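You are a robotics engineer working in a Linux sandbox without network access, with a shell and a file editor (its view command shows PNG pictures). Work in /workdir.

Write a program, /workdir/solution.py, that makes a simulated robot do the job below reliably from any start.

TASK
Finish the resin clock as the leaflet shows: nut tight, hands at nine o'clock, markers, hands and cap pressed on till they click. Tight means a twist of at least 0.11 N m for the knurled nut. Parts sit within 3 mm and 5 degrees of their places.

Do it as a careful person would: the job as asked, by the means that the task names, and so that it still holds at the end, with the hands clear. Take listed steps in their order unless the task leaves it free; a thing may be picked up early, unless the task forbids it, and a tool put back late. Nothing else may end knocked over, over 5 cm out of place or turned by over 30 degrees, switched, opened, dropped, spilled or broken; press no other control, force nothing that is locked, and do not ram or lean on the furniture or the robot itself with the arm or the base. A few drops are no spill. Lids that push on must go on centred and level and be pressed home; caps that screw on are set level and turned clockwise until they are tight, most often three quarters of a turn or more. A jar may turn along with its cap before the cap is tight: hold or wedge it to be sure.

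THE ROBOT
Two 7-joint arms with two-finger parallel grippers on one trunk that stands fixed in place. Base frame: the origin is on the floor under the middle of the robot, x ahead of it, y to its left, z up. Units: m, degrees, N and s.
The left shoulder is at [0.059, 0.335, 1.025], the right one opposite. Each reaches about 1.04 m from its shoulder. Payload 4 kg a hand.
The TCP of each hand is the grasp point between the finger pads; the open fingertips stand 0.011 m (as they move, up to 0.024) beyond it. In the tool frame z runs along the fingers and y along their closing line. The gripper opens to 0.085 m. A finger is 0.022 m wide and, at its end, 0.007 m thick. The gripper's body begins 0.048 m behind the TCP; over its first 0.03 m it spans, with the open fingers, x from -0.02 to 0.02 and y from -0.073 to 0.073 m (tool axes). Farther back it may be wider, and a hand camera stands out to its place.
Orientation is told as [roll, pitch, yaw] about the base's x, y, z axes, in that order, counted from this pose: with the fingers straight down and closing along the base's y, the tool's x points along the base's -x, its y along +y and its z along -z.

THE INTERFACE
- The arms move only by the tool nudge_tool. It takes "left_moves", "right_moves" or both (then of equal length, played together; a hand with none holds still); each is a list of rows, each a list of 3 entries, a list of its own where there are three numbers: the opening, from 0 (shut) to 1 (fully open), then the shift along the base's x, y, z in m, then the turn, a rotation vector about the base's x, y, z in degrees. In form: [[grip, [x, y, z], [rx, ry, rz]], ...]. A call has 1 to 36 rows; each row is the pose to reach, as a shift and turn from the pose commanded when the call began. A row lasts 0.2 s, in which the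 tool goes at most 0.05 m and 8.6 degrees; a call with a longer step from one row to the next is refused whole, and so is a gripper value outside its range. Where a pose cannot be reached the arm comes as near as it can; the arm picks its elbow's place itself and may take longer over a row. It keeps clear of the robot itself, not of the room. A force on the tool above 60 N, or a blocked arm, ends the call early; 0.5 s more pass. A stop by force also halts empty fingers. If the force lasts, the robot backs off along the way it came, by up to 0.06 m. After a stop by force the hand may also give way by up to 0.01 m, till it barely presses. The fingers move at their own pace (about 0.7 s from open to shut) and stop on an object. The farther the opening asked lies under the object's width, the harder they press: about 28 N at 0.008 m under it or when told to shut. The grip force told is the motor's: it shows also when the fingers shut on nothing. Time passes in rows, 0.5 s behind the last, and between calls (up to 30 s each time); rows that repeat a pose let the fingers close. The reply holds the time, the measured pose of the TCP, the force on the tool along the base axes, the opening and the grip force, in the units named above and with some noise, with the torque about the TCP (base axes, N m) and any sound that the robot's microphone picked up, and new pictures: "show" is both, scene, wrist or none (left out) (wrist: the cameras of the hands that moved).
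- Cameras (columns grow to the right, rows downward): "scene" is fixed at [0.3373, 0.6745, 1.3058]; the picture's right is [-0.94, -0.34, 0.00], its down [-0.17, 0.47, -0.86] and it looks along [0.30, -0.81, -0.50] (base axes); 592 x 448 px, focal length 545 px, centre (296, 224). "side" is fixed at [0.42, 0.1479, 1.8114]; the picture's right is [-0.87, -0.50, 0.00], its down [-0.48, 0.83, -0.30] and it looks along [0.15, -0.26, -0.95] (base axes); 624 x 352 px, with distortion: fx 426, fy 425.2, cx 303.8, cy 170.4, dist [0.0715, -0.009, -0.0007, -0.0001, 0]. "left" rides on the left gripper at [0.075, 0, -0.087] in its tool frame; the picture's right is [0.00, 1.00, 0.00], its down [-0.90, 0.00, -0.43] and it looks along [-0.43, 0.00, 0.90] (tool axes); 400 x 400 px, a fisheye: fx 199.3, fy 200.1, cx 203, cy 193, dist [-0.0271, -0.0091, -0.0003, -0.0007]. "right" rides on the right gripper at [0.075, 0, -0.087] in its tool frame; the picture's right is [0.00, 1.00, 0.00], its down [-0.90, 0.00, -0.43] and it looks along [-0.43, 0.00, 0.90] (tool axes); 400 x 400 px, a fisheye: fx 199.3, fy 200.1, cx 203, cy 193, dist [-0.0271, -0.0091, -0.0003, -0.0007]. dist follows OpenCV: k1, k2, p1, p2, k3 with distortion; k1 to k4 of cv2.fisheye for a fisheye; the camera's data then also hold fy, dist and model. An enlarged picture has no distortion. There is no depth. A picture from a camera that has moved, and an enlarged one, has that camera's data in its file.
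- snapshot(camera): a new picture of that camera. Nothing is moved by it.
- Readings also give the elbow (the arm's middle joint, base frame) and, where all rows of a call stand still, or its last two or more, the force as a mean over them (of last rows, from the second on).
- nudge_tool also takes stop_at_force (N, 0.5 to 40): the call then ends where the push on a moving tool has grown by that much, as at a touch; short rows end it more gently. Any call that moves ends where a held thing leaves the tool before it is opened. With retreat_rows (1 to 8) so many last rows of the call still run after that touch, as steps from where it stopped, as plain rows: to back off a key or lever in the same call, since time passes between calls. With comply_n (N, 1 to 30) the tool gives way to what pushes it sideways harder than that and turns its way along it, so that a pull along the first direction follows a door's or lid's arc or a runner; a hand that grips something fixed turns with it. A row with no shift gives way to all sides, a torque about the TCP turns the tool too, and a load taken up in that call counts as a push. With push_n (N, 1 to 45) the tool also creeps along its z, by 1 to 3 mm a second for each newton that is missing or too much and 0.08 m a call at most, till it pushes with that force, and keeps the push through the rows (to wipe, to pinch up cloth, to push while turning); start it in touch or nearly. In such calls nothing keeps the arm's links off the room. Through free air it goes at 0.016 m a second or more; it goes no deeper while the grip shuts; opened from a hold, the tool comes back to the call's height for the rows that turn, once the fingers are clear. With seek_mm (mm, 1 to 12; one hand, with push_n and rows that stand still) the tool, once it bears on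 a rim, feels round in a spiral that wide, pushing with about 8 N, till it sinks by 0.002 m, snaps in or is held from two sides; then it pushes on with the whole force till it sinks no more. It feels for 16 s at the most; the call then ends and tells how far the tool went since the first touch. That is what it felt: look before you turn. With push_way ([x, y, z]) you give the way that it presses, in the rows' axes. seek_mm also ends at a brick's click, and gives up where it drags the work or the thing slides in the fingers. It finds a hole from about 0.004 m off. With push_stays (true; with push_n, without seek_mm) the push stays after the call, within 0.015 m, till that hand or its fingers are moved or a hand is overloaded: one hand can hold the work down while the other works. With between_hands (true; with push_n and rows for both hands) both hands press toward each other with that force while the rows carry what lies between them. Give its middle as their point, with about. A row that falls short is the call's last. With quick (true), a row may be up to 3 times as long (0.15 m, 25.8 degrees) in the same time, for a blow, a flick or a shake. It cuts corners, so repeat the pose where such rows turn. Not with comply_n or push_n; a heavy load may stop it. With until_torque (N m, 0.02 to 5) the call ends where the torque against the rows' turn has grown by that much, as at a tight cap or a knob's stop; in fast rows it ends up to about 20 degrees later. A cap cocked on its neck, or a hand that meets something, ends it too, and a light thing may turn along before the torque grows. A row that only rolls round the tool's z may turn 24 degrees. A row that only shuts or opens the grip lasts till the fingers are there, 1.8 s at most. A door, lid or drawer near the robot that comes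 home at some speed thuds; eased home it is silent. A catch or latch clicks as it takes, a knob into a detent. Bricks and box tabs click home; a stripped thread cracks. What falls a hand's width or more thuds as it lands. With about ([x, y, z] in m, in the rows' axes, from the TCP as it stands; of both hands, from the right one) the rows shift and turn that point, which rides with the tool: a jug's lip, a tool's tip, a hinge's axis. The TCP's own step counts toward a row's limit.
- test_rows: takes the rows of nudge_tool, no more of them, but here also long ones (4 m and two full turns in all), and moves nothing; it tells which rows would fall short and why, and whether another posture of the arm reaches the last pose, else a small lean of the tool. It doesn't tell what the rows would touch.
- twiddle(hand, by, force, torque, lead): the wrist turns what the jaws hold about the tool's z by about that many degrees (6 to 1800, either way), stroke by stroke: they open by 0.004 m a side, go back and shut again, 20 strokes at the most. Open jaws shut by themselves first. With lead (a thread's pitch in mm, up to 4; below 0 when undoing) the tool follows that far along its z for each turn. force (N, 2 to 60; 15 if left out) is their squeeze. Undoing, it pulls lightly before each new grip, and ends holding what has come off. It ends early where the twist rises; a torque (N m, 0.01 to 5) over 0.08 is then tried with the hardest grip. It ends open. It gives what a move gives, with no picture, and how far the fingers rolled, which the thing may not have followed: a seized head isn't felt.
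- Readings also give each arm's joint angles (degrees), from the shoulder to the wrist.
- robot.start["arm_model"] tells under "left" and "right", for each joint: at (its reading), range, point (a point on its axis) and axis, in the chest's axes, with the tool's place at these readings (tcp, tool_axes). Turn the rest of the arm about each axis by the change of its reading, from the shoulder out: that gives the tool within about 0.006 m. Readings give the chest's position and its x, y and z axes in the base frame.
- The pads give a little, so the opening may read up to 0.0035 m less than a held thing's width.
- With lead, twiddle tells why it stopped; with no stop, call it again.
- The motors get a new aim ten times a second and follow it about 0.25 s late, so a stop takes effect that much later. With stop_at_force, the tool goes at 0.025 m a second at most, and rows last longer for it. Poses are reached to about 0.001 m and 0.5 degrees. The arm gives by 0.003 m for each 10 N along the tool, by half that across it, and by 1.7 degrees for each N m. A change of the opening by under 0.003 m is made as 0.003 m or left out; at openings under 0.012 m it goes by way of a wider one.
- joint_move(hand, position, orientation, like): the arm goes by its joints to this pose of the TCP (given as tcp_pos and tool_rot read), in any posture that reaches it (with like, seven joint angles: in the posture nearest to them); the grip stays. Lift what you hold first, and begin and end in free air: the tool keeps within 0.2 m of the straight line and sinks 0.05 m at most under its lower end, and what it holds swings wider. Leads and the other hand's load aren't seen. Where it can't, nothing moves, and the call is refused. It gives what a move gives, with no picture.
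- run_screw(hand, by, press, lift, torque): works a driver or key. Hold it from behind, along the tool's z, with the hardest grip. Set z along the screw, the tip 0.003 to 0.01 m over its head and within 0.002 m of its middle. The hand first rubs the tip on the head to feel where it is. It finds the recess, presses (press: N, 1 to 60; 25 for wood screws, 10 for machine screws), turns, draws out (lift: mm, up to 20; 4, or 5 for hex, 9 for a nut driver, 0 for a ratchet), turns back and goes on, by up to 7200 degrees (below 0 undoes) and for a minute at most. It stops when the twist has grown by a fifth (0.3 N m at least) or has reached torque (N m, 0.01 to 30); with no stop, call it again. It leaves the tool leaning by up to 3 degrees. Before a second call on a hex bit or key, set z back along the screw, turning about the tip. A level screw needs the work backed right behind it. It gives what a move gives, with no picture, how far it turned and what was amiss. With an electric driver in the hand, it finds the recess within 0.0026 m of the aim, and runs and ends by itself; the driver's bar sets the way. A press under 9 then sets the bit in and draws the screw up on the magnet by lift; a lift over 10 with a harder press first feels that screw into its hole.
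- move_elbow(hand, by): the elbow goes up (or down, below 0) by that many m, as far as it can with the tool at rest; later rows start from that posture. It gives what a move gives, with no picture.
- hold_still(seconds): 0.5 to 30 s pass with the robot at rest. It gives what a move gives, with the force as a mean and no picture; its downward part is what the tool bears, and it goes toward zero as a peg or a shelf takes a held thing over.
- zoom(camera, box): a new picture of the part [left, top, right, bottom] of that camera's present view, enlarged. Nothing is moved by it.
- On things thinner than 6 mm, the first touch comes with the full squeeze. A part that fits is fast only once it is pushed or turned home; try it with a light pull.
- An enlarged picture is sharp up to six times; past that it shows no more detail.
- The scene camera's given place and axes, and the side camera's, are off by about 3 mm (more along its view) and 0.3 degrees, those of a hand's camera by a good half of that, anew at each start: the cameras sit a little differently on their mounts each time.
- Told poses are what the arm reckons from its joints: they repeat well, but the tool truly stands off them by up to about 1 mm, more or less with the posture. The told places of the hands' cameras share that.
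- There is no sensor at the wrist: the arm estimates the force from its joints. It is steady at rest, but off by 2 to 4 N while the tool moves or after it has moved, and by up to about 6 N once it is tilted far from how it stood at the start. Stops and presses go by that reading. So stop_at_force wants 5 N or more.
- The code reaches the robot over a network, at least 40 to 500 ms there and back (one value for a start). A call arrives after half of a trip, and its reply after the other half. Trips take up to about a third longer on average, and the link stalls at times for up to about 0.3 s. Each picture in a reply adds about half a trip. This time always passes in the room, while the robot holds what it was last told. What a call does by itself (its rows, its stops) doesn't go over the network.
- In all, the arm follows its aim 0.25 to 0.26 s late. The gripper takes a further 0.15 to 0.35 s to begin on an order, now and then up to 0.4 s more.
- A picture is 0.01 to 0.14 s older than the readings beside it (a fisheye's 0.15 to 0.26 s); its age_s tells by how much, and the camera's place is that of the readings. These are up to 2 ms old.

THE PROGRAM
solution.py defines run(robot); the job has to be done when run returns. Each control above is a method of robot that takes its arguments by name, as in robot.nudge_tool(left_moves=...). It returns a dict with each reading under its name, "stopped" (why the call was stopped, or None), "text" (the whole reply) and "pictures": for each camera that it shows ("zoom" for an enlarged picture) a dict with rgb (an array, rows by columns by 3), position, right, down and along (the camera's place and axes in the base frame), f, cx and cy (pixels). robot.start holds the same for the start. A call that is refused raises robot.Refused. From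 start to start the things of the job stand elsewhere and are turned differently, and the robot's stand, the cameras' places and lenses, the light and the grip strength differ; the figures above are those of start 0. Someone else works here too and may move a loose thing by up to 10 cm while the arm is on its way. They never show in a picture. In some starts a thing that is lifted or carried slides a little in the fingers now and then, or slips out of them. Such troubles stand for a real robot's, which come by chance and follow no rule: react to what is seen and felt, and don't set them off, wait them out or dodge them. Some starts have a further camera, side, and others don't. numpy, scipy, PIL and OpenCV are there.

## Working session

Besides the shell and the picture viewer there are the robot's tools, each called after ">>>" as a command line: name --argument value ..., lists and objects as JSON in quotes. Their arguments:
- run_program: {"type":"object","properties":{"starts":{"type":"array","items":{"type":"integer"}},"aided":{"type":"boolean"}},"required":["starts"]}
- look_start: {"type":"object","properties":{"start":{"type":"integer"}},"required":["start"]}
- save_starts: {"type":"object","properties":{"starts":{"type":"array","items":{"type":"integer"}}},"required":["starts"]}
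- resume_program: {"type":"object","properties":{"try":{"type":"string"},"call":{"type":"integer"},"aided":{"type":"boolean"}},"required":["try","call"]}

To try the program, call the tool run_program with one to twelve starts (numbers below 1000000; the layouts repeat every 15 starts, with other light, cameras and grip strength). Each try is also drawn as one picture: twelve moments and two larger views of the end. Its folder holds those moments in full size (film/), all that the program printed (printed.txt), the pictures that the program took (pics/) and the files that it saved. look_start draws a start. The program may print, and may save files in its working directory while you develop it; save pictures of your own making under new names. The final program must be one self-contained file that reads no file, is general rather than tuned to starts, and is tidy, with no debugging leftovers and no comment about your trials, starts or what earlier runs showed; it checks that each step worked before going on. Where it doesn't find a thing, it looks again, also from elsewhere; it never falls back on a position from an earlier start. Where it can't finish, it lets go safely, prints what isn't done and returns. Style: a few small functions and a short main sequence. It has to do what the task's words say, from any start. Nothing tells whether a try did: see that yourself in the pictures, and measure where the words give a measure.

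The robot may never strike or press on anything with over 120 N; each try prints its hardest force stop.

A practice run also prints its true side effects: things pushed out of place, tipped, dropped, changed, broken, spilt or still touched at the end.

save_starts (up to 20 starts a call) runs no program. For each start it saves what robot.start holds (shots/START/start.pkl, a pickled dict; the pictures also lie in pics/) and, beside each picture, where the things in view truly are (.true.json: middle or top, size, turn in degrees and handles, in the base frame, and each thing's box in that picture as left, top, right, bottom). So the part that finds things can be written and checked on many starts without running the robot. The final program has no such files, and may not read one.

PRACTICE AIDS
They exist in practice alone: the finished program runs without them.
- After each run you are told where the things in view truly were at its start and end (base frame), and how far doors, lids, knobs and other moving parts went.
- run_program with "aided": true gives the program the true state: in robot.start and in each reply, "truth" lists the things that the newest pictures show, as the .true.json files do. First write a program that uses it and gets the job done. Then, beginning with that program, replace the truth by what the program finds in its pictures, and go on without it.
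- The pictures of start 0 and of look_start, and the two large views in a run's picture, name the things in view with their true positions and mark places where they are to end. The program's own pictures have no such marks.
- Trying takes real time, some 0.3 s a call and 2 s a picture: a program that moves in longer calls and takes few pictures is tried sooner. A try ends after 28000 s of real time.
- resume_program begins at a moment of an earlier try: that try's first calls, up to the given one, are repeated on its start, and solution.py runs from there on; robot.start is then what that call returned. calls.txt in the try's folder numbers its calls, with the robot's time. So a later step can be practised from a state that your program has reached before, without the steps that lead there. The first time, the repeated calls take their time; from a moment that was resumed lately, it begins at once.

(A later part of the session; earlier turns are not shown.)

```bash
cd /workdir; cat src/d_bench.py
```

```text
# ---------------------------------------------------------------- what is known about the bench

KIT = {'brass marker': 4, 'white marker': 8, 'centre disc': 1, 'washer': 1, 'nut': 1,
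       'hour hand': 1, 'minute hand': 1, 'cap': 1}
# Height of each part's seating face above the dial once it is on the shaft
STACK = {'centre disc': 0, 'washer': 5 * MM, 'nut': 7 * MM,
         'hour hand': 15.5 * MM, 'minute hand': 23 * MM, 'cap': 31 * MM}
LOOKALIKES = {'white': ('white marker', 'centre disc', 'washer'), 'brass': ('brass marker', 'washer', 'nut', 'cap'),
              'red': ('hour hand', 'minute hand')}
TILES = [(x, side * y) for side in (1, -1)
         for x, y in ((-0.14, 0.1), (0.05, 0.1), (0.05, 0.28), (-0.14, 0.28), (-0.14, 0.46), (0.05, 0.46))]


class Bench:
    """The two arms, the fixtures, and the parts that are loose or fitted."""

    def __init__(self, robot):
        self.robot = robot
        self.arms = [Arm(robot, 'left'), Arm(robot, 'right')]
        self.dial, self.axes = np.zeros(3), np.eye(3)
        self.board, self.racks, self.stands = None, [], []
        self.loose, self.fitted = [], []
        self.tried = []             # grasps that were used; a part that is still there needs another one
        self.last_seen = None       # where to begin the search for a lost part
        self.target = None          # the part that is being set on its seat, as it is to end

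    @property
    def snapped(self):
        """Whether the target has clicked home; it must not be lifted then, or the clock comes with it."""
        return self.target is not None and Arm.clicked

    def other(self, arm):
        return self.arms[arm is self.arms[0]]

    def use(self, arm):
        """Makes the arm ready for work, with the other one out of its way."""
        self.other(arm).park()
        if arm.tangled and arm.load is None:
            arm.park()
        return arm

    def arm_for(self, place):
        return self.use(min(self.arms, key=lambda arm: distance(place, arm.shoulder)))

    def on_dial(self, x, y, z=0.0):
        return self.dial + self.axes @ [x, y, z]

    def hole(self, hour):
        return self.on_dial(*np.array(HOLES[hour][:3]) * MM)

    def free_hours(self):
        return [hour for hour in HOLES if all(distance(part.pos, self.hole(hour)) > 10 * MM for part in self.fitted)]

    def over_dial(self, part):
        return distance(part.middle, self.dial) < DIAL_RADIUS

    def grounds(self, points, margin=0.0):
        """For each kind of ground: its height, and which of the points lie over it."""
        def over(bar, shape):
            return (abs((points - bar[0]) @ bar[1])[..., :2] < np.array(shape.blade[1]) * MM + margin).all(-1)

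        board = self.dial[2] - DIAL
        return {'table': (board + TABLE, distance(points, self.dial) >= 0),
                'board': (board, over(self.board, SHAPES['board'])),
                'rack': (board + RACK, sum(over(rack, SHAPES['rack']) for rack in self.racks) > 0),
                'dial': (board + DIAL, distance(points, self.dial) < DIAL_RADIUS + margin)}

    def height(self, points):
        grounds = self.grounds(points).values()
        return np.max([np.broadcast_to(over, points.shape[:-1]) * level for level, over in grounds], 0)

    def levels(self, place, reach):
        """The grounds within reach of this place, by name."""
        heights = self.height(place + np.vstack([np.zeros(3), arc(2, 0, 2 * np.pi) * reach]))
        levels = {name: level for name, (level, _) in self.grounds(place).items() if level in heights}
        if any(distance(place, self.hole(hour)) < 10 * MM for hour in self.free_hours()):
            levels['hole'] = levels.pop('dial')
        return levels

    def obstacles(self, place, floor, without=None):
        """Points on everything around the place that stands higher than `floor`."""
        grids = level_grid(place, 0.05, 2 * MM), level_grid(place, 0.2, 12 * MM)
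        ground = np.vstack([grid.reshape(-1, 3) for grid in grids])
        ground[:, 2] = self.height(ground)
        shaft = self.dial + np.outer(np.arange(0, 36, 3) * MM, UP)
        parts = [part.skin() for part in self.loose + self.fitted if part is not without]
        points = np.vstack([ground, shaft, *self.stands, *parts])
        return points[(points[:, 2] > floor + MM) & (distance(points, place) < 0.2)]

    def leaflet(self):
        """Points on the leaflet, which leans backwards behind the board."""
        back = self.board[0] + self.board[1][:, 0] * SHAPES['board'].blade[1][0] * MM
        return np.array([back + self.board[1] @ [0.45 * (z - TABLE), y, z]
                         for z in np.arange(0.05, 0.3, 0.02) for y in np.arange(-0.5, 0.5, 0.02)])

    def count(self, kind):
        return sum(part.kind == kind for part in self.fitted)

    def missing(self):
        return [kind for kind in KIT if self.count(kind) + sum(part.kind == kind for part in self.loose) < KIT[kind]]

    def explains(self, place, colour):
        """Whether a patch at this place belongs to something known; small parts may lie on the disc."""
        parts = [part for part in self.loose + self.fitted if colour == 'white' or part.kind != 'centre disc']
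        return distance(place, self.dial) < 10 * MM or any(
            distance(part.middle, place) < part.radius + 4 * MM
            or distance(part.skin(), place).min() < (10 if part.shape.blade else 2) * MM for part in parts)


def rough_dial(bench):
    """A first fix on the dial, from the opening pictures or else from new ones."""
    arm = bench.use(bench.arms[1])
    looks = (arm.look_from([-0.1, 0, 0.4], np.array([0.7, y, BENCH]), 0.3) for y in (-0.1, 0.2, -0.4))
    sea = sea_middle(chain(bench.robot.start['pictures'].values(), looks))
    bench.dial, bench.axes = fit_dial([arm.look_from([-0.08, 0, 0.33], sea, 0.2)], sea)[1:]


def calibrate(arm, dial):
    """Finds the camera's true place on the hand from the fingertips, seen against the dial."""
    arm.perch(dial + [-0.02, 0.03 * arm.side, 0.19])
    pictures = []
    for opening, sides in ((85 * MM, (-1, 1)), (50 * MM, (-1, 1)), (16 * MM, (0,))):
        arm.grip(opening)
        arm.call(arm.robot.hold_still, seconds=0.5)
        pads = [arm.pos + arm.rot @ [0, side * opening / 2, 12 * MM] for side in sides]
        pictures += [(arm.look(pad, 22 * MM), arm.width) for pad in pads]
    arm.mount_error = mount_error(pictures)
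    arm.grip(FULL_OPENING)


def tile_views(bench, tiles, radius):
    for x, y in tiles:
        middle = bench.on_dial(x, y, -14 * MM)
        arm = bench.use(bench.arms[int(y < 0)])
        arm.opening = FULL_OPENING
        yield dict(arm.look_from([-0.02, 0, 0.314], middle, radius + 5 * MM), middle=middle, radius=radius)


def survey(bench):
    """Finds the dial, the board, the racks and all parts."""
    for arm in bench.arms:
        arm.go_home()
    rough_dial(bench)
    views = []
    for arm in bench.arms[::-1]:
        bench.use(arm).cruise = bench.dial[2] + 80 * MM
        calibrate(arm, bench.dial)
        offsets = [-0.04, 0, 0.3], [-0.05, 0.14 * arm.side, 0.28]
        views += [arm.look_from(offset, bench.dial, 0.15) for offset in offsets]
    bench.dial, bench.axes = fit_dial(views, sea_middle(views))[1:]
    spots = [(arm, bench.on_dial(-0.04, 0.04 * arm.side)) for arm in bench.arms]
    heights = [press(bench.use(arm), spot, 0) for arm, spot in spots]
    bench.dial[2] = np.mean(heights)
    for arm, height in zip(bench.arms, heights):
        arm.height_error = height - bench.dial[2]

    views = list(tile_views(bench, TILES, 0.11))
    pos = search(SHAPES['board'], views, bench.dial - UP * DIAL, bench.axes, 60 * MM, 3 * MM)[1]
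    bench.board = refine(SHAPES['board'], views, pos, bench.axes, (5, 5, 0.01, 0.01, 0.01, 2), (4, 3, 2, 1.5))[1:]
    grid = level_grid(bench.board[0] + UP * RACK, 0.45, 2 * MM)
    grounds = bench.grounds(grid, -8 * MM)
    bench.racks = find_racks(views, grid, grounds['board'][1] & (distance(grid, bench.dial) > 0.145))
    take_stock(bench, views, 0.11, False)
    bench.stands = [stand_under(bench, part) for part in bench.loose
                    if 'marker' not in part.kind and part.upright and part.pos[2] > bench.height(part.pos) + STAND / 2]


def stand_under(bench, part):
    """Points on the two bars on which a flat part is laid out."""
    along = part.rot[:, 0] if part.shape.blade else bench.axes[:, 1]
    bars = (-16, 0.7 * part.shape.blade[-1][0]) if part.shape.blade else np.array([-0.47, 0.47]) * part.radius / MM
    return np.array([part.pos + (along * (bar + x) + np.cross(UP, along) * y) * MM
                     for bar in bars for x in (-2.5, 0, 2.5) for y in range(-12, 13, 2)])


def follow_dial(bench):
    """Finds the dial again by its rim, holes and markers, in case it has been shifted."""
    arm = bench.arm_for(bench.dial)
    arm.opening = FULL_OPENING
    views = [arm.look_from([-0.04, 0, 0.3], bench.dial, 0.16)]
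    marks = [hole if hour in bench.free_hours() else (*hole[:2], 9, 7 if hour % 3 else 10, 1)
             for hour, hole in HOLES.items()]
    shape = Shape([], [SHAPES['dial'].rims[0], *marks])
    found = [(*search(shape, views, bench.dial, rot, 10 * MM, MM), rot)
             for rot in (turn(UP, spin) @ bench.axes for spin in np.arange(-14, 14.1, 0.5))]
    match, pos, rot = refine(shape, views, *max(found, key=lambda hit: hit[0])[1:], (3, 3, 0.01, 0.01, 0.01, 2))
    if match > 0.3 and (distance(pos, bench.dial) > 2 * MM or angle(rot[:, 0], bench.axes[:, 0]) > 1):
        change = rot @ bench.axes.T
        for part in {*bench.fitted, bench.target} - {None}:
            part.pos, part.rot = pos + change @ (part.pos - bench.dial), change @ part.rot
        bench.dial, bench.axes = pos, rot


def side_views(bench, place, radius):
    """Two pictures of a place from different sides, neither of them from behind the dial's edge."""
    arm = bench.arm_for(place)
    aside = (place - bench.dial) @ bench.axes[:, 1]
    beside_dial = 0 < distance(place, bench.dial) - DIAL_RADIUS < 25 * MM and abs(aside) > 50 * MM
    sides = (np.sign(aside) * 0.16, 0) if beside_dial else (0.12, -0.12)
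    eyes = [at_height(place + bench.axes[:, 1] * side, bench.dial[2] + 0.19) for side in sides]
    views = []
    for eye in sorted(eyes, key=lambda eye: distance(eye, arm.pos)):
        arm.opening = 14 * MM if distance(eye, place) > 0.1 else FULL_OPENING
        views.append(arm.look_from(eye - place, place, radius))
        views[-1]['known hands'] = [part for part in bench.loose + bench.fitted if part.shape.blade]
    return views


def inspect(bench, place, red):
    """Looks at a place and notes the part that lies there; only the hands are red."""
    place = at_height(place, bench.height(place) + 8 * MM)
    views = side_views(bench, place, 0.09 if red else 0.036)
    kinds = {kind: 1 if kind in bench.missing() else 0.88 for kind in KIT
             if bench.count(kind) < KIT[kind] and red == (kind in LOOKALIKES['red'])}
    part = identify(views, place, kinds, bench.levels(place, 14 * MM), False)
    if bench.last_seen is not None and (red or not part or part.match < SURE_IDENTITY):
        lost = {kind: 1 for kind in kinds if kind in bench.missing()}
        leaning = identify(views, place, lost, bench.levels(place, 25 * MM), True)
        part = max(part, leaning, key=lambda fit: fit.match * kinds[fit.kind] if fit else 0)
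    if part and not bench.explains(part.middle, part.shape.colour):
        bench.loose.append(part)
    return part


def inspect_shaft(bench, kind):
    """Notes the part if it has slipped on to the shaft, or leans on what is already there."""
    seat = bench.dial + UP * STACK[kind]
    views = side_views(bench, seat, 0.11 if SHAPES[kind].blade else 0.04)
    levels = {rise: seat[2] + rise * MM for rise in range(0, 8, 2)}
    fits = [identify(views, seat, {kind: 1}, levels, leaning) for leaning in (False, True)]
    fits = [part for part in fits if part and part.match > 0.58 and distance(part.pos, seat) < 20 * MM]
    bench.loose += sorted(fits, key=lambda part: part.match)[-1:]


def take_stock(bench, views, least_strength, dial_too):
    """Inspects the patches in the pictures that may be missing parts, until none is missing."""
    for view in views:
        found = blobs(view, view['middle'], view['radius'])
        seen = []
        for strength, colour, place in sorted(found, key=lambda blob: -blob[0])[:14]:
            place = on_level(view, place, bench.height(place) + 8 * MM)
            if (strength > least_strength and set(LOOKALIKES[colour]) & set(bench.missing())
                    and not bench.explains(place, colour)
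                    and (dial_too or distance(place, bench.dial) > 0.135)
                    and all(distance(place, old) > 10 * MM or colour != hue for old, hue in seen)):
                seen.append((place, colour))
                inspect(bench, place, colour == 'red')
        if not bench.missing():
            return


def look_around(bench):
    """Checks the parts near the place where one was last handled, and searches there for missing ones."""
    if bench.last_seen is not None:
        follow_dial(bench)
        nearby = [part for part in bench.loose
                  if distance(part.middle, bench.last_seen) < 0.11 and not part.shape.blade]
        bench.loose = [part for part in bench.loose if part not in nearby]
        for part in nearby:
            inspect(bench, part.middle, False)
        if bench.missing():
            tile = (bench.last_seen - bench.dial) @ bench.axes
            take_stock(bench, tile_views(bench, [tile[:2]], 0.14), 0.09, True)
        for kind in set(bench.missing()) & set(STACK) if distance(bench.last_seen, bench.dial) < 60 * MM else ():
            inspect_shaft(bench, kind)


def find(bench, kind):
    """The loose parts of this kind; looks again, ever more widely, if there is none."""
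    for radius, least_strength, stagger in ((0.11, 0.11, 0), (0.15, 0.06, 0.04)):
        if not any(part.kind == kind for part in bench.loose):
            start = bench.dial if bench.last_seen is None else bench.last_seen
            tiles = sorted(np.array(TILES) * [1, 1 + 4 * stagger] + [stagger / 2, 0],
                           key=lambda tile: distance(bench.on_dial(*tile), start))
            take_stock(bench, tile_views(bench, tiles, radius), least_strength, True)
    parts = [part for part in bench.loose if part.kind == kind]
    if not parts:
        raise Unfinished('no %s was found' % kind)
    return parts
```

```bash
cd /workdir; cat src/e_plan.py src/f_skills.py
```

```text
# ---------------------------------------------------------------- choosing a grasp

# width: of the part between the pads; merit: a bonus in mm of clearance; grazing: the pads slide on the ground
Grasp = namedtuple('Grasp', 'pos rot width opening merit grazing', defaults=(0, False))
# How far the lowest corner of the pads, their toe, should stand above each part's seating face
TOE_RISE = {'brass marker': -2.5 * MM, 'white marker': -2.5 * MM, 'centre disc': -4.5 * MM, 'washer': -5 * MM,
            'hour hand': -MM, 'minute hand': -MM}
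TOE_GAP = 1.2 * MM
CARRY_GAP = 10 * MM
DRAG = 20 * MM


def pad_pose(point, rot, along, width):
    """The TCP that puts the pads' end edge, `along` from the toe, at the point."""
    return point - rot @ [along - HALF_PAD, 0, tip_length(width)]


def pad_corners(pos, rot, width):
    """The outer corners of the pads' ends while they are a little wider open than `width`."""
    corners = product((-HALF_PAD, HALF_PAD), (-width / 2 - 12 * MM, width / 2 + 12 * MM), [tip_length(width)])
    return pos + np.array(list(corners)) @ rot.T


def clearance(grasp, points):
    """The gap between the points and the hand, over the whole closing stroke."""
    inner, outer, tip = np.array([grasp.width / 2, grasp.opening / 2, tip_length(grasp.width)]) / MM
    boxes = np.array([[(-11, inner, -48), (11, outer + 7, tip)], [(-8, inner, -48), (8, outer + 14.5, tip - 6)],
                      [(-11, inner, -48), (11, outer + 16, tip - 17)], [(-20, inner, -85), (20, outer + 40, tip - 35)],
                      [(-20, 0, -85), (20, 73, -48)], [(-54, 0, -170), (98, 50, -85)]])[:, :, None] * MM
    local = (points - grasp.pos) @ grasp.rot
    local[:, 1] = abs(local[:, 1])
    gaps = np.maximum(boxes[:, 0] - local, local - boxes[:, 1])
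    return (np.linalg.norm(np.maximum(gaps, 0), axis=2) + np.minimum(gaps.max(2), 0)).min(initial=1)


def best_grasp(bench, arm, part, grasps):
    """The reachable grasp with the most room, or None."""
    points = np.vstack([bench.obstacles(part.middle, ground_under(bench, part), part), bench.leaflet()])
    if part.shape.blade and part.upright:
        blade = np.linalg.norm(np.cross(part.skin() - part.pos, part.axis), axis=1) > part.radius + MM
        points = np.vstack([points, part.skin()[blade]])
    best, best_score = None, -np.inf
    for grasp in sorted(grasps, key=lambda grasp: -grasp.merit):
        if grasp.merit + 4 > best_score and arm.reaches(grasp.pos, grasp.rot):
            gap = clearance(grasp, points)
            repeats = sum(distance(old.pos, grasp.pos) < 8 * MM and abs(old.rot[:, 1] @ grasp.rot[:, 1]) > 0.9
                          for old in bench.tried)
            score = min(gap / MM, 4) + grasp.merit - 2 * repeats
            if gap > 1.2 * MM and repeats < 2 and score > best_score:
                best, best_score = grasp, score
    return best


def ground_under(bench, part):
    """The height of what the part rests on."""
    top = max(part.pos[2], part.skin()[:, 2].min()) if part.upright else part.skin()[:, 2].min()
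    levels = list(bench.levels(part.middle, 4 * MM).values())
    return max((level for level in levels if level < top + 4 * MM), default=min(levels))


def rim_grasp(part, facing, lean, rise):
    """Takes a part by its rim from its top, with the toe `rise` above its seating face."""
    slope = np.sin(np.radians(lean))
    along = min(np.interp(lean, [0, 15, 30], [11, 5, 3]) * MM, (part.height - min(rise, 0)) * max(0.26 / slope, 0.7))
    rot, width = swing(UP, part.axis) @ attitude(facing, lean), 2 * part.radius
    edge = part.pos + part.axis * (rise + along * slope)
    return Grasp(pad_pose(edge, rot, along, width), rot, width, width + 10 * MM)


def upright_grasps(bench, arm, part, seat, way):
    """Grasps with which the arm can also set the part on its seat, its blade pointing that way if it has one."""
    ground = ground_under(bench, part)
    low = part.height < 6 * MM and part.pos[2] < ground + STAND / 2
    for lean, aside in product(range(24 if low else 15, 46, 3), range(-135, 136, 5)):
        facing = arm.outward(part.pos) + aside
        last_facing = facing + way - bearing(part.rot[:, 0]) if part.shape.blade else arm.outward(seat)
        if part.upright and arm.reaches(seat + UP * 70 * MM, attitude(last_facing, lean)):
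            askew = abs(wrap(2 * (facing - bearing(part.rot[:, 0])))) / 2 if part.shape.blade else abs(aside) / 4
            lowest = pad_corners(*rim_grasp(part, facing, lean, 0)[:3])[:, 2].min()
            least = (ground + (0 if low else TOE_GAP) - lowest) / part.axis[2]
            for rise in {max(least, TOE_RISE.get(part.kind, MM)), max(least, min(MM, part.height - 5 * MM))}:
                if rise < part.height / 2:
                    yield rim_grasp(part, facing, lean, min(rise, 0) if low else rise)._replace(
                        merit=-0.1 * lean - 0.05 * askew - 0.4 * rise / MM, grazing=low and rise == least)


def pin_grasps(part):
    """Grasps of a lying marker by its pin, which leave its head free."""
    if 'marker' in part.kind and abs(part.axis[2]) < 0.2:
        width = 2 * part.shape.cylinders[1][0] * MM
        edge = part.pos - part.axis * 2 * MM - UP * 5.5 * MM
        for side, room in product((1, -1), (10, 6.5)):
            rot = attitude(bearing(part.axis * side), 0)
            pos = pad_pose(edge, rot, HALF_PAD * (1 + side), width)
            yield Grasp(pos, rot, width, width + room * MM, side + room / 4)


def blade_grasps(bench, part):
    """Grasps of an upturned clock hand by its blade, which leave its hub free."""
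    for side, lean, out in product((1, -1), (0, 8, 16, 24), (26, 36, 46)) if part.axis[2] < -0.8 else ():
        rot = attitude(bearing(part.rot[:, 0] * side), lean)
        width = 2 * np.interp(out, *np.array(part.shape.blade).T) * MM
        toe = part.pos + part.rot[:, 0] * (out + 10 * (side < 0)) * MM
        toe[2] = max(toe[2] - 7 * MM, ground_under(bench, part) + TOE_GAP / 2)
        yield Grasp(pad_pose(toe, rot, 0, width), rot, width, width + 10 * MM, -0.1 * lean - 0.05 * out)


def rough_grasps(bench, part):
    """Any grasp that will do to move the part; a backward lean leaves the most room to tip it afterwards."""
    toe, skin = ground_under(bench, part) + TOE_GAP, part.skin() - part.middle
    to_tip = part.needs_tipping
    for aside, lean, along, room in product(range(0, 360, 10), range(-20, 41, 10), (0.5, 4, 7, 11, 15, 18), (8, 4)):
        rot = attitude(bearing(part.axis) + aside, lean)
        low, high = (skin @ rot[:, 1]).min(), (skin @ rot[:, 1]).max()
        lowest = min(along * MM * -rot[2, 0], (2 * HALF_PAD - along * MM) * rot[2, 0])
        depth = (part.middle[2] + lowest - toe) / -rot[2, 2]
        if depth > 2.5 * MM:
            otherwise = min(abs(wrap(aside - 180)) + 10, abs(wrap(2 * aside + 180)) / 2 + 15)
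            askew = min(abs(wrap(aside)), otherwise + 50 * to_tip)
            merit = room / 8 - 0.06 * askew * (abs(part.axis[2]) < 0.5) - (0.12 * lean if to_tip else 0.03 * abs(lean))
            edge = part.middle + rot[:, 1] * (low + high) / 2 + rot[:, 2] * min(depth, 9 * MM)
            yield Grasp(pad_pose(edge, rot, along * MM, high - low), rot, high - low, high - low + room * MM,
                        merit - 0.1 * abs(along - 11))


def fingertip_poses(part):
    """Ways to lay the shut fingertips on top of the part."""
    top = at_height(part.middle, part.skin()[:, 2].max())
    contacts = (0, 11), (0, 3), (0, 19), (10, 0), (20, 0), (30, 0), (45, 0)
    for facing, (lean, along) in product(range(0, 360, 15), contacts):
        rot = attitude(facing, lean)
        yield Grasp(pad_pose(top, rot, along * MM, 0), rot, 0, 0, -0.05 * lean - 0.05 * abs(along - 11))


def carrying_height(bench, arm, pos, rot):
    """The height at which the TCP takes the held part and the fingers clear over everything near this pose."""
    load = np.vstack([arm.load.moved(pos, rot).skin(), pad_corners(pos, rot, arm.width)])
    around = bench.obstacles(load.mean(0), 0)
    aside = np.maximum(KDTree(load[:, :2]).query(around[:, :2])[0] - 25 * MM, 0)
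    return pos[2] + (around[:, 2] - 0.6 * aside).max() + CARRY_GAP - load[:, 2].min()


def room_ahead(bench, part, way):
    """How freely the part would lie after being dragged that way; a clock hand on edge should topple face up."""
    floor, skin = ground_under(bench, part), part.skin()[::3]
    points = bench.obstacles(part.middle, floor, part)
    points = points[distance(points, part.middle) < 0.06]
    gaps = [distance(skin[:, None] + heading(way) * step * DRAG, points).min(initial=0.02) for step in (0.3, 0.6, 1)]
    topples = part.shape.blade and abs(part.axis[2]) < 0.5 and heading(way) @ part.axis < -0.8
    return sum(gaps) - abs(bench.height(part.middle + heading(way) * 2 * DRAG) - floor) + 0.1 * bool(topples)


def clear_spot(bench, arm):
    """A free place on the board within easy reach of the arm."""
    spots = level_grid(at_height(bench.dial, bench.dial[2] - DIAL), 0.42, 10 * MM).reshape(-1, 3)
    ring = spots[:, None] + arc(3, 0, 2 * np.pi) * 30 * MM
    flat = np.ptp(bench.height(np.concatenate([ring, (ring + spots[:, None]) / 2], 1)), axis=1) < MM
    spots = spots[flat & (abs(bench.height(spots) - spots[:, 2]) < MM)]
    taken = np.vstack([bench.dial, *bench.stands, *(part.skin() for part in bench.loose + bench.fitted)])
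    room = np.minimum(KDTree(taken[:, :2]).query(spots[:, :2])[0], 40 * MM)
    far = distance(spots, arm.shoulder)
    strain = 0.08 * abs(far - 0.58) + np.maximum(far - arm.span + 40 * MM, 0)
    return spots[np.argmax(room - strain - 0.02 * distance(spots, arm.pos))]

# ---------------------------------------------------------------- handling

def check_grip(arm, width):
    if not -3.5 * MM < arm.width - width < 2 * MM:
        raise Setback('the fingers hold %.0f mm instead of %.0f' % (arm.width / MM, width / MM))


def take(arm, part, grasp, any_width=False):
    """From just above the grasp, goes down on the part and shuts the fingers."""
    arm.opening = grasp.opening
    above = grasp.pos - grasp.rot[:, 2] * 22 * MM
    arm.move(above, grasp.rot)
    if np.linalg.norm(arm.pos - above) > 4 * MM:
        raise Setback('the %s arm does not reach the %s' % (arm.name, part.kind))
    arm.feel(grasp.pos - UP * 3 * MM * grasp.grazing, 8)
    if (grasp.pos - arm.pos) @ grasp.rot[:, 2] > 3 * MM:
        arm.move(above)
        raise Setback('the fingers met something on their way to the %s' % part.kind)
    if grasp.grazing:
        arm.push(10)
        arm.opening = 0
        arm.push(10)
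    arm.grip(0)
    arm.held = part
    if abs(arm.load.axis[1]) < 0.3:
        squared = swing(arm.load.axis, arm.load.axis * [1, 0, 1])
        arm.load = arm.load.moved((arm.load.middle * [1, 0, 1]) - squared @ arm.load.middle, squared)
    check_grip(arm, max(arm.width, 4 * MM) if any_width else grasp.width)


def look_at(arm, part):
    skin = part.skin()
    return arm.look(skin.mean(0), np.linalg.norm(skin - skin.mean(0), axis=1).max() * 0.8 + 16 * MM)


def close_look(arm, part, rot):
    """A picture of the part from just short of it, with the fingers already turned for the grasp."""
    arm.travel(part.middle - rot @ [5 * MM, 0, 58 * MM], rot)
    return look_at(arm, part)


def pick(bench, arm, part, grasp, any_width=False):
    """Makes sure that the part is still there and takes hold of it."""
    bench.use(arm).opening = grasp.opening + 7 * MM
    bench.loose.remove(part)
    bench.last_seen = part.pos
    spin = 0.01 if abs(part.axis[2]) > 0.99 and not part.shape.blade else 5
    found = relocate(part, [close_look(arm, part, grasp.rot)], 7 * MM, (3, 3, 0.2, 0.01, 0.01, spin))
    if not found:
        raise Setback('the %s has moved' % part.kind)
    change = found.rot @ part.rot.T
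    bench.tried.append(grasp)
    take(arm, found, grasp._replace(pos=found.pos + change @ (grasp.pos - part.pos), rot=change @ grasp.rot), any_width)


def carry(bench, arm, pos, rot):
    """Takes the held part to the pose slowly and just clear of the bench, so that it cannot fall far."""
    clear = carrying_height(bench, arm, arm.pos, arm.rot)
    if clear > arm.pos[2] + 2 * MM:
        arm.move(at_height(arm.pos, clear))
    route = arm.route(pos, rot, 20 * MM)
    arm.follow(route[:1] + [(at_height(p, max(p[2], carrying_height(bench, arm, p, r))), r) for p, r in route[1:]])
    if arm.pos[2] > pos[2] + 2 * MM:
        arm.move(pos, rot)


def put_down(bench, arm):
    """Sets the held part on a free spot, as nearly upright as it gets; a marker is laid down pointing away."""
    load = arm.load
    spot = bench.on_dial(-55 * MM, 0) if load.shape.blade else clear_spot(bench, arm)
    tilt = 90 if 'marker' in load.kind and load.axis[2] > -0.68 else 0

    def awkward(rot):
        astray = (abs(rot @ load.rot[:, 0] @ bench.axes[:, 0]) if load.shape.blade
                  else -rot @ load.axis @ heading(arm.outward(spot)))
        return abs(angle(rot @ load.axis, UP) - tilt) + 20 * astray + 0.02 * angle(rot[:, 2], -UP)

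    poses = [attitude(arm.outward(spot) + aside, lean) for aside in range(-120, 121, 10) for lean in range(-20, 53, 4)]
    rot = min((rot for rot in poses if arm.reaches(spot + UP * 30 * MM, rot)), key=awkward)
    skin = load.moved(np.zeros(3), rot).skin()
    lowest = np.vstack([skin, pad_corners(np.zeros(3), rot, arm.width)])[:, 2].min()
    pos = at_height(spot - (skin.min(0) + skin.max(0)) / 2, spot[2] - lowest)
    carry(bench, arm, pos + UP * 12 * MM, rot)
    arm.feel(pos - UP * MM, 6)
    arm.release()
    arm.rise()
    bench.last_seen = spot
    if not inspect(bench, spot, load.shape.colour == 'red'):
        look_around(bench)


def lean_for(arm, seat):
    return arm.least_lean(seat + UP * 70 * MM, 15)


def hand_over(bench, giver, seat):
    """Passes a part that is held sideways or upside down to the other hand, which takes it from its top."""
    taker, across, width = bench.other(giver), np.array([0, -giver.side, 0]), giver.width
    lying = abs(giver.load.axis[2]) < 0.5
    axis = unit(across + UP) if lying else across
    uppermost = [0, 0, -1] if lying else [0, giver.side, 0] if giver.load.shape.blade else [1, 0, 0]
    rot = Rotation.align_vectors([axis, UP], [giver.load.axis, uppermost], [np.inf, 1])[0].as_matrix()
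    meeting = bench.on_dial(-0.07, 0, 0.045 if lying else max(0.11, 0.09 + (giver.hand_length + 0.06) * rot[2, 2]))
    carry(bench, giver, meeting - rot @ giver.load.pos, rot)
    check_grip(giver, width)
    if angle(giver.held.axis, axis) > 8:
        raise Setback('the %s arm cannot hold out the %s' % (giver.name, giver.load.kind))

    grasp = rim_grasp(giver.held, 0, lean_for(taker, seat), MM)
    taker.opening = grasp.opening + 7 * MM
    taker.travel(meeting - grasp.rot[:, 2] * 0.15, grasp.rot)
    taker.move(giver.held.middle - grasp.rot @ [5 * MM, 0, 58 * MM], grasp.rot)
    leeway = (3, 3, 0.5, 2, 2, 5 if giver.load.shape.blade else 0.01)
    part = relocate(giver.held, [look_at(taker, giver.held)], 7 * MM, leeway, swing(UP, axis))
    if not part or part.match < (LEAST_IDENTITY if part.shape.blade else 0.6):
        raise Setback('the %s has slid in the fingers' % giver.load.kind)
    take(taker, part, grasp._replace(pos=grasp.pos + part.pos - giver.held.pos))
    giver.release()
    giver.move(giver.pos - giver.rot[:, 2] * 0.06)
    giver.park()
    check_grip(taker, grasp.width)
    return taker


def fetch(bench, kind, seat_for, way=0):
    """Gets a part of this kind into a hand, ready to be set upright on that arm's seat. Returns the arm."""
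    for _ in range(6):
        choices = [(arm, part) for part in find(bench, kind) for arm in bench.arms]
        choices = [choice for choice in choices if bench.over_dial(choice[1])] or choices
        choices.sort(key=lambda choice: distance(choice[0].shoulder, choice[1].pos))
        for arm, part in choices:
            grasp = best_grasp(bench, arm, part, upright_grasps(bench, arm, part, seat_for(arm), way))
            if grasp:
                pick(bench, arm, part, grasp)
                return arm
        for arm, part in choices:
            grasp = best_grasp(bench, arm, part, pin_grasps(part))
            if grasp:
                pick(bench, arm, part, grasp)
                return hand_over(bench, arm, seat_for(bench.other(arm)))
        rearrange(bench, choices)
    raise Setback('the %s could not be brought into a pose to be taken' % kind)


def rearrange(bench, choices):
    """Moves one of the parts out of a tight spot, or turns it towards lying face up."""
    for arm, part in choices:
        grasp = best_grasp(bench, arm, part, (blade_grasps if part.shape.blade else rough_grasps)(bench, part))
        if grasp:
            pick(bench, arm, part, grasp, any_width=True)
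            return put_down(bench, hand_over(bench, arm, bench.dial) if part.shape.blade else arm)
    for arm, part in choices:
        touch = best_grasp(bench, arm, part, fingertip_poses(part))
        if touch:
            return drag(bench, arm, part, touch)
    bench.last_seen = choices[0][1].pos
    raise Setback('the fingers cannot get at it')


def drag(bench, arm, part, touch):
    """Rolls or slides the part a little way along under the fingertips."""
    way = max(range(0, 360, 15), key=lambda way: room_ahead(bench, part, way))
    bench.loose.remove(part)
    bench.last_seen = part.middle
    bench.use(arm).opening = 0
    arm.travel(touch.pos + UP * 10 * MM, touch.rot)
    arm.feel(touch.pos - UP * 6 * MM, 5)
    arm.feel(arm.pos + heading(way) * DRAG - UP * 1.2 * MM, 12)
    arm.rise()
    look_around(bench)


# ---------------------------------------------------------------- fitting

def upright_pose(arm, pos, way):
    """The tool pose that stands the held part upright at `pos`, its blade pointing that way if it has one."""
    lean = np.degrees(np.arctan2(arm.load.axis[0], -arm.load.axis[2]))
    facing = way - bearing(attitude(0, lean) @ arm.load.rot[:, 0]) if arm.load.shape.blade else arm.outward(pos)
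    return pos - attitude(facing, lean) @ arm.load.pos, attitude(facing, lean)


def gauge(bench, arm, spot, way):
    """Touches the held part on the dial, which shows how high it sits in the fingers."""
    foot = spot - UP * arm.load.shape.cylinders[-1][1] * MM
    carry(bench, arm, *upright_pose(arm, foot + UP * 15 * MM, way))
    arm.feel(arm.pos - UP * 19 * MM, 6)
    arm.push(6)
    error = foot[2] - arm.held.pos[2]
    if abs(error) > 7 * MM:
        raise Setback('the %s has slid too far in the fingers' % arm.load.kind)
    arm.held = arm.held.moved(UP * error, np.eye(3))
    arm.move(arm.pos + UP * 4 * MM)


def measure_load(arm, view):
    """Corrects the pose of the held part from a picture of the fingers."""
    part = arm.load.moved(view['tcp'], view['rot'])
    frame = turn(UP, arm.twist(view['tcp'], view['rot']))
    found = relocate(part, [view], 4 * MM, (2, 0.5, 0.3, 0.01, 2, 5 if part.shape.blade else 0.01), frame)
    if found:
        arm.load = found.moved(-view['tcp'] @ view['rot'], view['rot'].T)


def measure_seat(shape, view, expected):
    pos = search(shape, [view], expected, np.eye(3), 5 * MM, 0.7 * MM)[1]
    match, pos, _ = refine(shape, [view], pos, np.eye(3), (3, 3, 0.1, 0.01, 0.01, 0.01))
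    return pos if match > LEAST_MATCH else expected


def mate(bench, arm, target, mouth, entered, pitch):
    """Lowers the held part over its target, trying round about until it sinks from `mouth` to below `entered`."""
    bench.target, bench.last_seen, Arm.clicked = target, target.pos, False
    width = arm.width
    for spot in np.vstack([np.zeros(3), arc(1, 0, 2 * np.pi) * pitch, arc(2, 0, 2 * np.pi) * 2 * pitch]):
        pos, rot = upright_pose(arm, target.pos + spot + UP * (mouth + 3 * MM), bearing(target.rot[:, 0]))
        arm.move(at_height(arm.pos, max(pos[2], arm.pos[2])))
        if not Arm.clicked:
            arm.move(pos, rot)
            arm.feel(pos + UP * (entered - mouth - 9 * MM), 6)
            arm.push(8)
            check_grip(arm, width)
        if Arm.clicked or arm.held.pos[2] < target.pos[2] + entered:
            target.pos = at_height(arm.held.pos, target.pos[2])
            return
    raise Setback('the %s does not go on' % target.kind)


def press(arm, top, opening, force=0):
    """Touches the point with the toes of the pads and presses on it; returns the height at which they rest."""
    rot = attitude(arm.outward(top), arm.least_lean(top + UP * 40 * MM, 12))
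    pos = pad_pose(top + UP * arm.height_error, rot, 0, opening)
    if distance(arm.pos, pos) > 30 * MM or angle(arm.rot[:, 0], rot[:, 0]) > 30:
        arm.travel(pos + UP * 25 * MM, rot)
    else:
        arm.move(at_height(arm.pos, pos[2] + 22 * MM))
    arm.grip(opening)
    arm.move(pos + UP * 14 * MM, rot)
    arm.feel(pos - UP * 6 * MM, 6)
    if force:
        arm.feel(arm.pos + arm.downward(force) * (force / 2 + 6) * MM, force)
    arm.push(8, arm.downward(force))
    height = top[2] + arm.pos[2] - pos[2]
    arm.move(arm.pos + UP * 25 * MM)
    return height


def press_home(arm, part, opening):
    """Presses until the part has clicked and stands at its final height."""
    top = part.pos + UP * part.height
    for force in (26, 33, 40):
        excess = press(arm, top, opening, force) - top[2]
        if excess < (1.8 if Arm.clicked else -3) * MM:
            break
    if not Arm.clicked:
        raise Setback('the %s does not click home' % part.kind)
```

```bash
cd /workdir; cat src/g_run.py; cat dev/bl2.py; cat dev/e3.py; nproc
```

```text
# ---------------------------------------------------------------- the steps of the leaflet

POINTING = {'hour hand': 9, 'minute hand': 12}
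SHAFT_TOP = SHAFT[-1][2] * MM
PIN = 8 * MM
NUT_TORQUE = 0.21           # N m, well over what counts as tight
THREAD_PITCH = 1.25         # mm


def next_hour(bench, kind, arm):
    """The free hole of this marker's kind that suits this arm better than the other."""
    free = [hour for hour in bench.free_hours() if (hour % 3 == 0) == (kind == 'brass marker')]
    return min(free, key=lambda hour: distance(bench.hole(hour), arm.shoulder) ** 8
               - distance(bench.hole(hour), bench.other(arm).shoulder) ** 8)


def insert_marker(bench, kind):
    """Pushes a marker into a free hole and lets go of it. Returns the arm."""
    arm = fetch(bench, kind, lambda arm: bench.hole(next_hour(bench, kind, arm)))
    hour = next_hour(bench, kind, arm)
    hole = bench.hole(hour)
    hover = hole - heading(arm.outward(hole)) * 22 * MM + UP * 23 * MM
    carry(bench, arm, *upright_pose(arm, hover, 0))
    view = arm.look((hole + arm.held.middle) / 2, 32 * MM)
    hole = measure_seat(Shape([], [(0, 0, *HOLES[hour][2:])]), view, hole)
    gauge(bench, arm, hole + unit(bench.dial - hole) * 14 * MM, 0)
    measure_load(arm, view)
    mate(bench, arm, Part(kind, hole, np.eye(3)), PIN, PIN - 1.3 * MM, 2.2 * MM)
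    arm.push(20)
    arm.release()
    return arm


def set_marker(bench, kind):
    arm = None if bench.snapped else insert_marker(bench, kind)
    if not arm or lean_for(arm, bench.target.pos) > 32:
        arm = bench.arm_for(bench.target.pos)
    press_home(arm, bench.target, 0)
    bench.fitted.append(bench.target)


def stack_shape(bench):
    """The shaft with the last part that was put on it."""
    below = [(part.radius / MM, STACK[part.kind] / MM, (STACK[part.kind] + part.height) / MM, 0.5)
             for part in bench.fitted if part.kind in STACK][-1:]
    level = below[0][2] if below else 0
    above = [(radius, max(bottom, level), top, blunt) for radius, bottom, top, blunt in SHAFT if top > level + 1]
    return Shape(below + above)


def pointing(bench, kind):
    return bearing(bench.hole(POINTING.get(kind, 12)) - bench.dial)


def thread_on(bench, arm):
    """Lowers the held part over the shaft and keeps hold of it. Returns the part as it is to end."""
    kind = arm.load.kind
    way = pointing(bench, kind)
    if kind not in TOE_RISE:
        gauge(bench, arm, bench.on_dial(-45 * MM, -45 * MM), way)
    pos, rot = upright_pose(arm, bench.dial + UP * (SHAFT_TOP + 9 * MM), way)
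    carry(bench, arm, pos + turn(UP, arm.twist(pos, rot)) @ [-24 * MM, 26 * MM * arm.side, 0], rot)
    shaft = measure_seat(stack_shape(bench), arm.look(bench.dial + UP * 15 * MM, 30 * MM), bench.dial)
    measure_load(arm, arm.look(arm.held.skin().mean(0), 50 * MM if kind in POINTING else 30 * MM))
    tip = SHAFT_TOP - STACK[kind]
    mouth, entered = (tip, tip - 1.5 * MM) if kind == 'cap' else (tip + 4 * MM, min(11 * MM, tip - 6 * MM))
    mate(bench, arm, Part(kind, shaft + UP * STACK[kind], turn(UP, way)), mouth, entered, 1.5 * MM)
    return bench.target


def fetch_for_shaft(bench, kind):
    return fetch(bench, kind, lambda arm: bench.dial, pointing(bench, kind))


def lay_on(bench, kind):
    """Lays a flat ring over the shaft, unless it has fallen there by itself."""
    part = find(bench, kind)[0]
    if distance(part.pos, bench.dial) < 4 * MM and part.pos[2] < bench.dial[2] + STACK[kind] + 3 * MM:
        bench.loose.remove(part)
        arm, part = bench.arm_for(bench.dial), Part(kind, bench.dial + UP * STACK[kind], np.eye(3))
    else:
        arm = fetch_for_shaft(bench, kind)
        part = thread_on(bench, arm)
        arm.release()
    excess = press(arm, part.pos + UP * part.height, 12 * MM) - part.pos[2] - part.height
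    if not -1.2 * MM < excess < 2.5 * MM:
        raise Setback('the %s stands %.0f mm off its seat' % (kind, excess / MM))
    bench.fitted.append(part)


def start_nut(bench):
    """Sets the nut on the thread. It only takes hold with one face down; with the other it slides through."""
    arm = fetch_for_shaft(bench, 'nut')
    for _ in range(3):
        nut = thread_on(bench, arm)
        if arm.held.pos[2] > nut.pos[2] + 3 * MM:
            arm.release()
            arm.rise()
            return nut
        arm.load = arm.load.flipped()
        arm = hand_over(bench, arm, bench.dial)
    raise Setback('the nut does not take hold of the thread')


def screw_on(bench, kind):
    """Runs the nut down the thread until the twist has risen three times to the torque asked for."""
    nut = start_nut(bench)
    arm = bench.arm_for(nut.pos)
    rot = attitude(arm.outward(nut.pos), arm.least_lean(nut.pos + UP * 20 * MM, 0))
    arm.opening = 32 * MM
    view = close_look(arm, nut.moved(UP * 20 * MM, np.eye(3)), rot)
    started = relocate(nut.moved(UP * 6 * MM, np.eye(3)), [view], 4 * MM, (2, 2, 0.3, 0.01, 0.01, 0.01))
    if not started:
        raise Setback('the %s is not on the thread' % kind)
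    stops = 0
    for rise in (7, 4.5, 4, 4, 4, 4, 4, 4):
        hold = at_height(started.pos, nut.pos[2] + (2 if stops else rise) * MM)
        arm.move(pad_pose(hold, rot, HALF_PAD, 20 * MM), rot)
        reply = arm.call(arm.robot.twiddle, hand=arm.name, by=120 if stops else 900,
                         force=15, torque=NUT_TORQUE, lead=THREAD_PITCH)
        arm.opening = arm.width
        stops += 'rose' in reply['text']
        if stops == 3:
            break
    excess = press(arm, at_height(started.pos, nut.pos[2] + nut.height), 12 * MM) - nut.pos[2] - nut.height
    if not stops or abs(excess) > 2 * MM:
        raise Unfinished('the %s is not tight' % kind)
    bench.fitted.append(nut)
    follow_dial(bench)


def press_on(bench, kind):
    """Presses a hand or the cap on. A hand turns freely until it has clicked, and stiffly after that."""
    if bench.snapped:
        arm, part = bench.arm_for(bench.dial), bench.target
    else:
        arm = fetch_for_shaft(bench, kind)
        part = thread_on(bench, arm)
        arm.push(14)
        arm.release()
    for attempt in range(5):
        turned = kind in POINTING and set_time(arm, part, 3 if attempt else 2.5)
        if attempt and not turned:
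            break
        press_home(arm, part, 0 if kind == 'cap' else 8 * MM)
    else:
        print('The %s may not point at %d.' % (kind, POINTING[kind]))
    bench.fitted.append(part)


def set_time(arm, hand, tolerance):
    """Turns the hand on the shaft by its blade if it is off by over `tolerance` degrees; returns whether it was."""
    arm.opening = FULL_OPENING
    view = arm.look_from([0, 0, 0.2], hand.skin().mean(0), 0.08)
    found = relocate(hand, [view], 3 * MM, (2, 2, 2, 0.01, 0.01, 5))
    if not found:
        raise Setback('the %s is not where it was put' % hand.kind)
    error = wrap(bearing(found.rot[:, 0]) - bearing(hand.rot[:, 0]))
    if abs(error) > tolerance:
        spot = hand.pos + found.rot[:, 0] * 40 * MM - UP * 4 * MM
        leaning = attitude(arm.outward(spot), arm.least_lean(spot + UP * 35 * MM, 0))
        rot = swing(-UP, leaning[:, 2]) @ attitude(bearing(found.rot[:, 0]), 0)
        pos = pad_pose(spot, rot, HALF_PAD, 0)
        arm.opening = 24 * MM
        arm.travel(pos + UP * 20 * MM, rot)
        arm.feel(pos, 8)
        arm.grip(7 * MM)
        back = turn(UP, -error * (1.2 if Arm.clicked else 1))
        arm.move(hand.pos + back @ (pos - hand.pos), back @ rot)
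        arm.release()
    return abs(error) > tolerance


def check_time(bench, _):
    """Looks at the finished clock and corrects a hand that has been nudged since it was set."""
    for hand in bench.fitted:
        if hand.kind in POINTING and set_time(bench.arm_for(bench.dial), hand, 4):
            raise Setback('the %s had been nudged' % hand.kind)


LEAFLET = [('brass marker', set_marker), ('white marker', set_marker), ('centre disc', lay_on), ('washer', lay_on),
           ('nut', screw_on), ('hour hand', press_on), ('minute hand', press_on), ('cap', press_on)]


def free_hands(bench):
    """Puts down whatever is still held and lifts both hands clear."""
    for arm in bench.arms:
        if arm.load is not None:
            bench.last_seen = arm.held.pos
            if arm.width > 2 * MM and bench.other(arm).load is None and not bench.snapped:
                put_down(bench, bench.use(arm))
            else:
                arm.release()
        arm.rise()


def persevere(bench, name, step):
    """Repeats a step after setbacks."""
    bench.tried, bench.target = [], None
    for attempt in range(8):
        try:
            free_hands(bench)
            if attempt:
                (follow_dial if bench.snapped else look_around)(bench)
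            return step(bench, name)
        except (Setback, bench.robot.Refused, ValueError) as trouble:
            print('%s: %s; trying again' % (name, trouble))
    raise Unfinished('too many setbacks with the %s' % name)


def retire(bench):
    """Lets go of everything and takes both hands away from the clock."""
    for _ in range(4):
        try:
            free_hands(bench)
            for arm in bench.arms:
                arm.park()
            return
        except (Setback, bench.robot.Refused, ValueError) as trouble:
            print('Clearing the hands: %s' % trouble)


def run(robot):
    bench = Bench(robot)
    try:
        persevere(bench, 'survey', lambda bench, _: survey(bench))
        for kind, step in LEAFLET:
            for _ in range(KIT[kind]):
                persevere(bench, kind, step)
        persevere(bench, 'time check', check_time)
        print('The clock is finished.')
    except Unfinished as trouble:
        undone = [kind for kind in KIT if bench.count(kind) < KIT[kind]] + ['time check']
        print('Stopped: %s. Not done: %s.' % (trouble, ', '.join(undone)))
    retire(bench)
import sys;A=sys.argv[1:];sys.argv=['x']
exec(open('/workdir/dev/v.py').read().split("if __name__")[0])
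import time
D=pickle.load(open('/workdir/dev/tiles.pkl','rb'))
rng=np.random.default_rng(0)
hard=[d for d in D if d[0][:3] in('047','046') and d[1]>200 or any(c[2]>.777 and 'marker' in n for n,c,t in d[3])]
rest=[d for d in D if not any(d is h for h in hard)];rest=[rest[i] for i in rng.permutation(len(rest))[:int(A[0]) if A else 120]]
def evaluate(blobs,data):
    S={};F=[]
    for run,n,v,T in data:
        v=dict(v,rgb=cv2.imdecode(v['rgb'],1)[...,::-1].copy())
        B=blobs(v,v['middle'],v['radius'])
        false=[]
        for s,c,pl in B:
            if c!='red' and not any(distance(on_level(v,pl,cen[2]),cen)<(.03 if 'disc' in nm else .016) for nm,cen,t in T): false.append((s,c))
        F.append([sum(s>th and c==col for s,c in false) for col in('white','brass') for th in(.06,.11)])
        for nm,cen,t in T:
            if 'hand' in nm or 'disc' in nm: continue
            px=project(v,cen)
            if (px<12).any() or (px>388).any(): continue
            cols=('white',) if 'white' in nm else ('white','brass') if 'washer' in nm else ('brass',)
            s=max([s for s,c,pl in B if c in cols and distance(on_level(v,pl,cen[2]),cen)<.011],default=0)
            rank=sum(f>s and c in cols for f,c in false)
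            S.setdefault((nm,'dial' if cen[2]>.777 else 'fitted' if cen[2]>.772 else 'bench'),[]).append((s,rank,run,n,cen))
    for k in sorted(S):
        s=np.array([x[0] for x in S[k]]);r=np.array([x[1] for x in S[k]])
        if len(s)>8: print('  %-13s %-6s n%4d >.11 %.2f >.09 %.2f >.06 %.2f med %.2f rank<3 %.2f <8 %.2f'%(*k,len(s),(s>.11).mean(),(s>.09).mean(),(s>.06).mean(),np.median(s),((r<3)&(s>0)).mean(),((r<8)&(s>0)).mean()))
    print('  false/tile white .06 .11, brass .06 .11',np.mean(F,0).round(1))
    return S
SRC=open('/workdir/src/c_find.py').read();SRC=SRC[SRC.index('def blobs'):SRC.index('def resting_poses')]
def variant(*subs):
    s=SRC
    for a,b in subs: assert a in s,a;s=s.replace(a,b)
    g=dict(globals());exec(s,g);return g['blobs']
def experiment(robot):
    b=Bench(robot);survey(b)
    arm=b.arm_for(b.dial);arm.opening=FULL_OPENING
    grid=level_grid(b.dial,0.125,MM)
    fl=[from_above(arm.look_from(o,b.dial,0.15),grid)[0] for o in([-.04,.1,.3],[-.04,-.1,.3],[-.1,0,.3])]
    bright,warm,green=cv2.split(np.min(fl,0)*[1,0,0]+np.median(fl,0)*[0,1,1])
    white=cv2.GaussianBlur(bright-abs(warm),(0,0),2);white-=cv2.GaussianBlur(white,(0,0),12)
    sand=warm>0.2
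    taken=[b.dial]
    def spot(kind):
        d=np.min([distance(grid,t) for t in taken],0);ok=(d>0.036)&(distance(grid,b.dial)<0.118)
        score=white+RNG.random(white.shape)*0.4 if kind=='white marker' else sand*(RNG.random()<.6)+RNG.random(white.shape)
        p=grid[ok][score[ok].argmax()]+np.r_[RNG.normal(size=2)*2*MM,0];taken.append(p);return p
    insp=globals()['inspect'];globals()['inspect']=lambda *a:True
    for part in sorted([p for p in b.loose if p.kind in('white marker','brass marker','nut','cap')],key=lambda p:p.kind!='white marker'):
        s=spot(part.kind);globals()['clear_spot']=lambda *a:s
        try:
            arm=b.arm_for(part.pos);g=best_grasp(b,arm,part,rough_grasps(b,part))
            if not g: continue
            pick(b,arm,part,g,True)
            rot=attitude(arm.outward(s)+RNG.uniform(-70,70),22)
            if not arm.reaches(s+UP*.04,rot): rot=attitude(arm.outward(s),25)
            skin=arm.load.moved(np.zeros(3),rot).skin()
            pos=at_height(s-(skin.min(0)+skin.max(0))/2,s[2]-np.vstack([skin,pad_corners(np.zeros(3),rot,arm.width)])[:,2].min())
            carry(b,arm,pos+UP*22*MM,rot);arm.feel(pos,6);arm.release();arm.rise()
        except Setback as e:
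            log('!!',e);arm.load=None;arm.grip(.04);arm.rise()
    globals()['inspect']=insp
    T={}
    for tiles,r in((TILES,.11),(np.array(TILES)*[1,1.16]+[.02,0],.15),([(-.07,0),(0,.01),(-.03,.07),(.05,-.06)],.14)):
        for v in tile_views(b,[t for t in tiles if abs(t[1])<.2],r):
            keep('tile',[v]);T.update({(t['name'],*np.round(t['centre'],2)):t for t in v['truth']})
    b.loose=[];b.last_seen=b.dial
    for t in T.values():
        if t['centre'][2]>.772 and distance(t['centre'],b.dial)<.13:
            inspect(b,np.array(t['centre'])+np.r_[RNG.normal(size=2)*2*MM,0],False)
2
```

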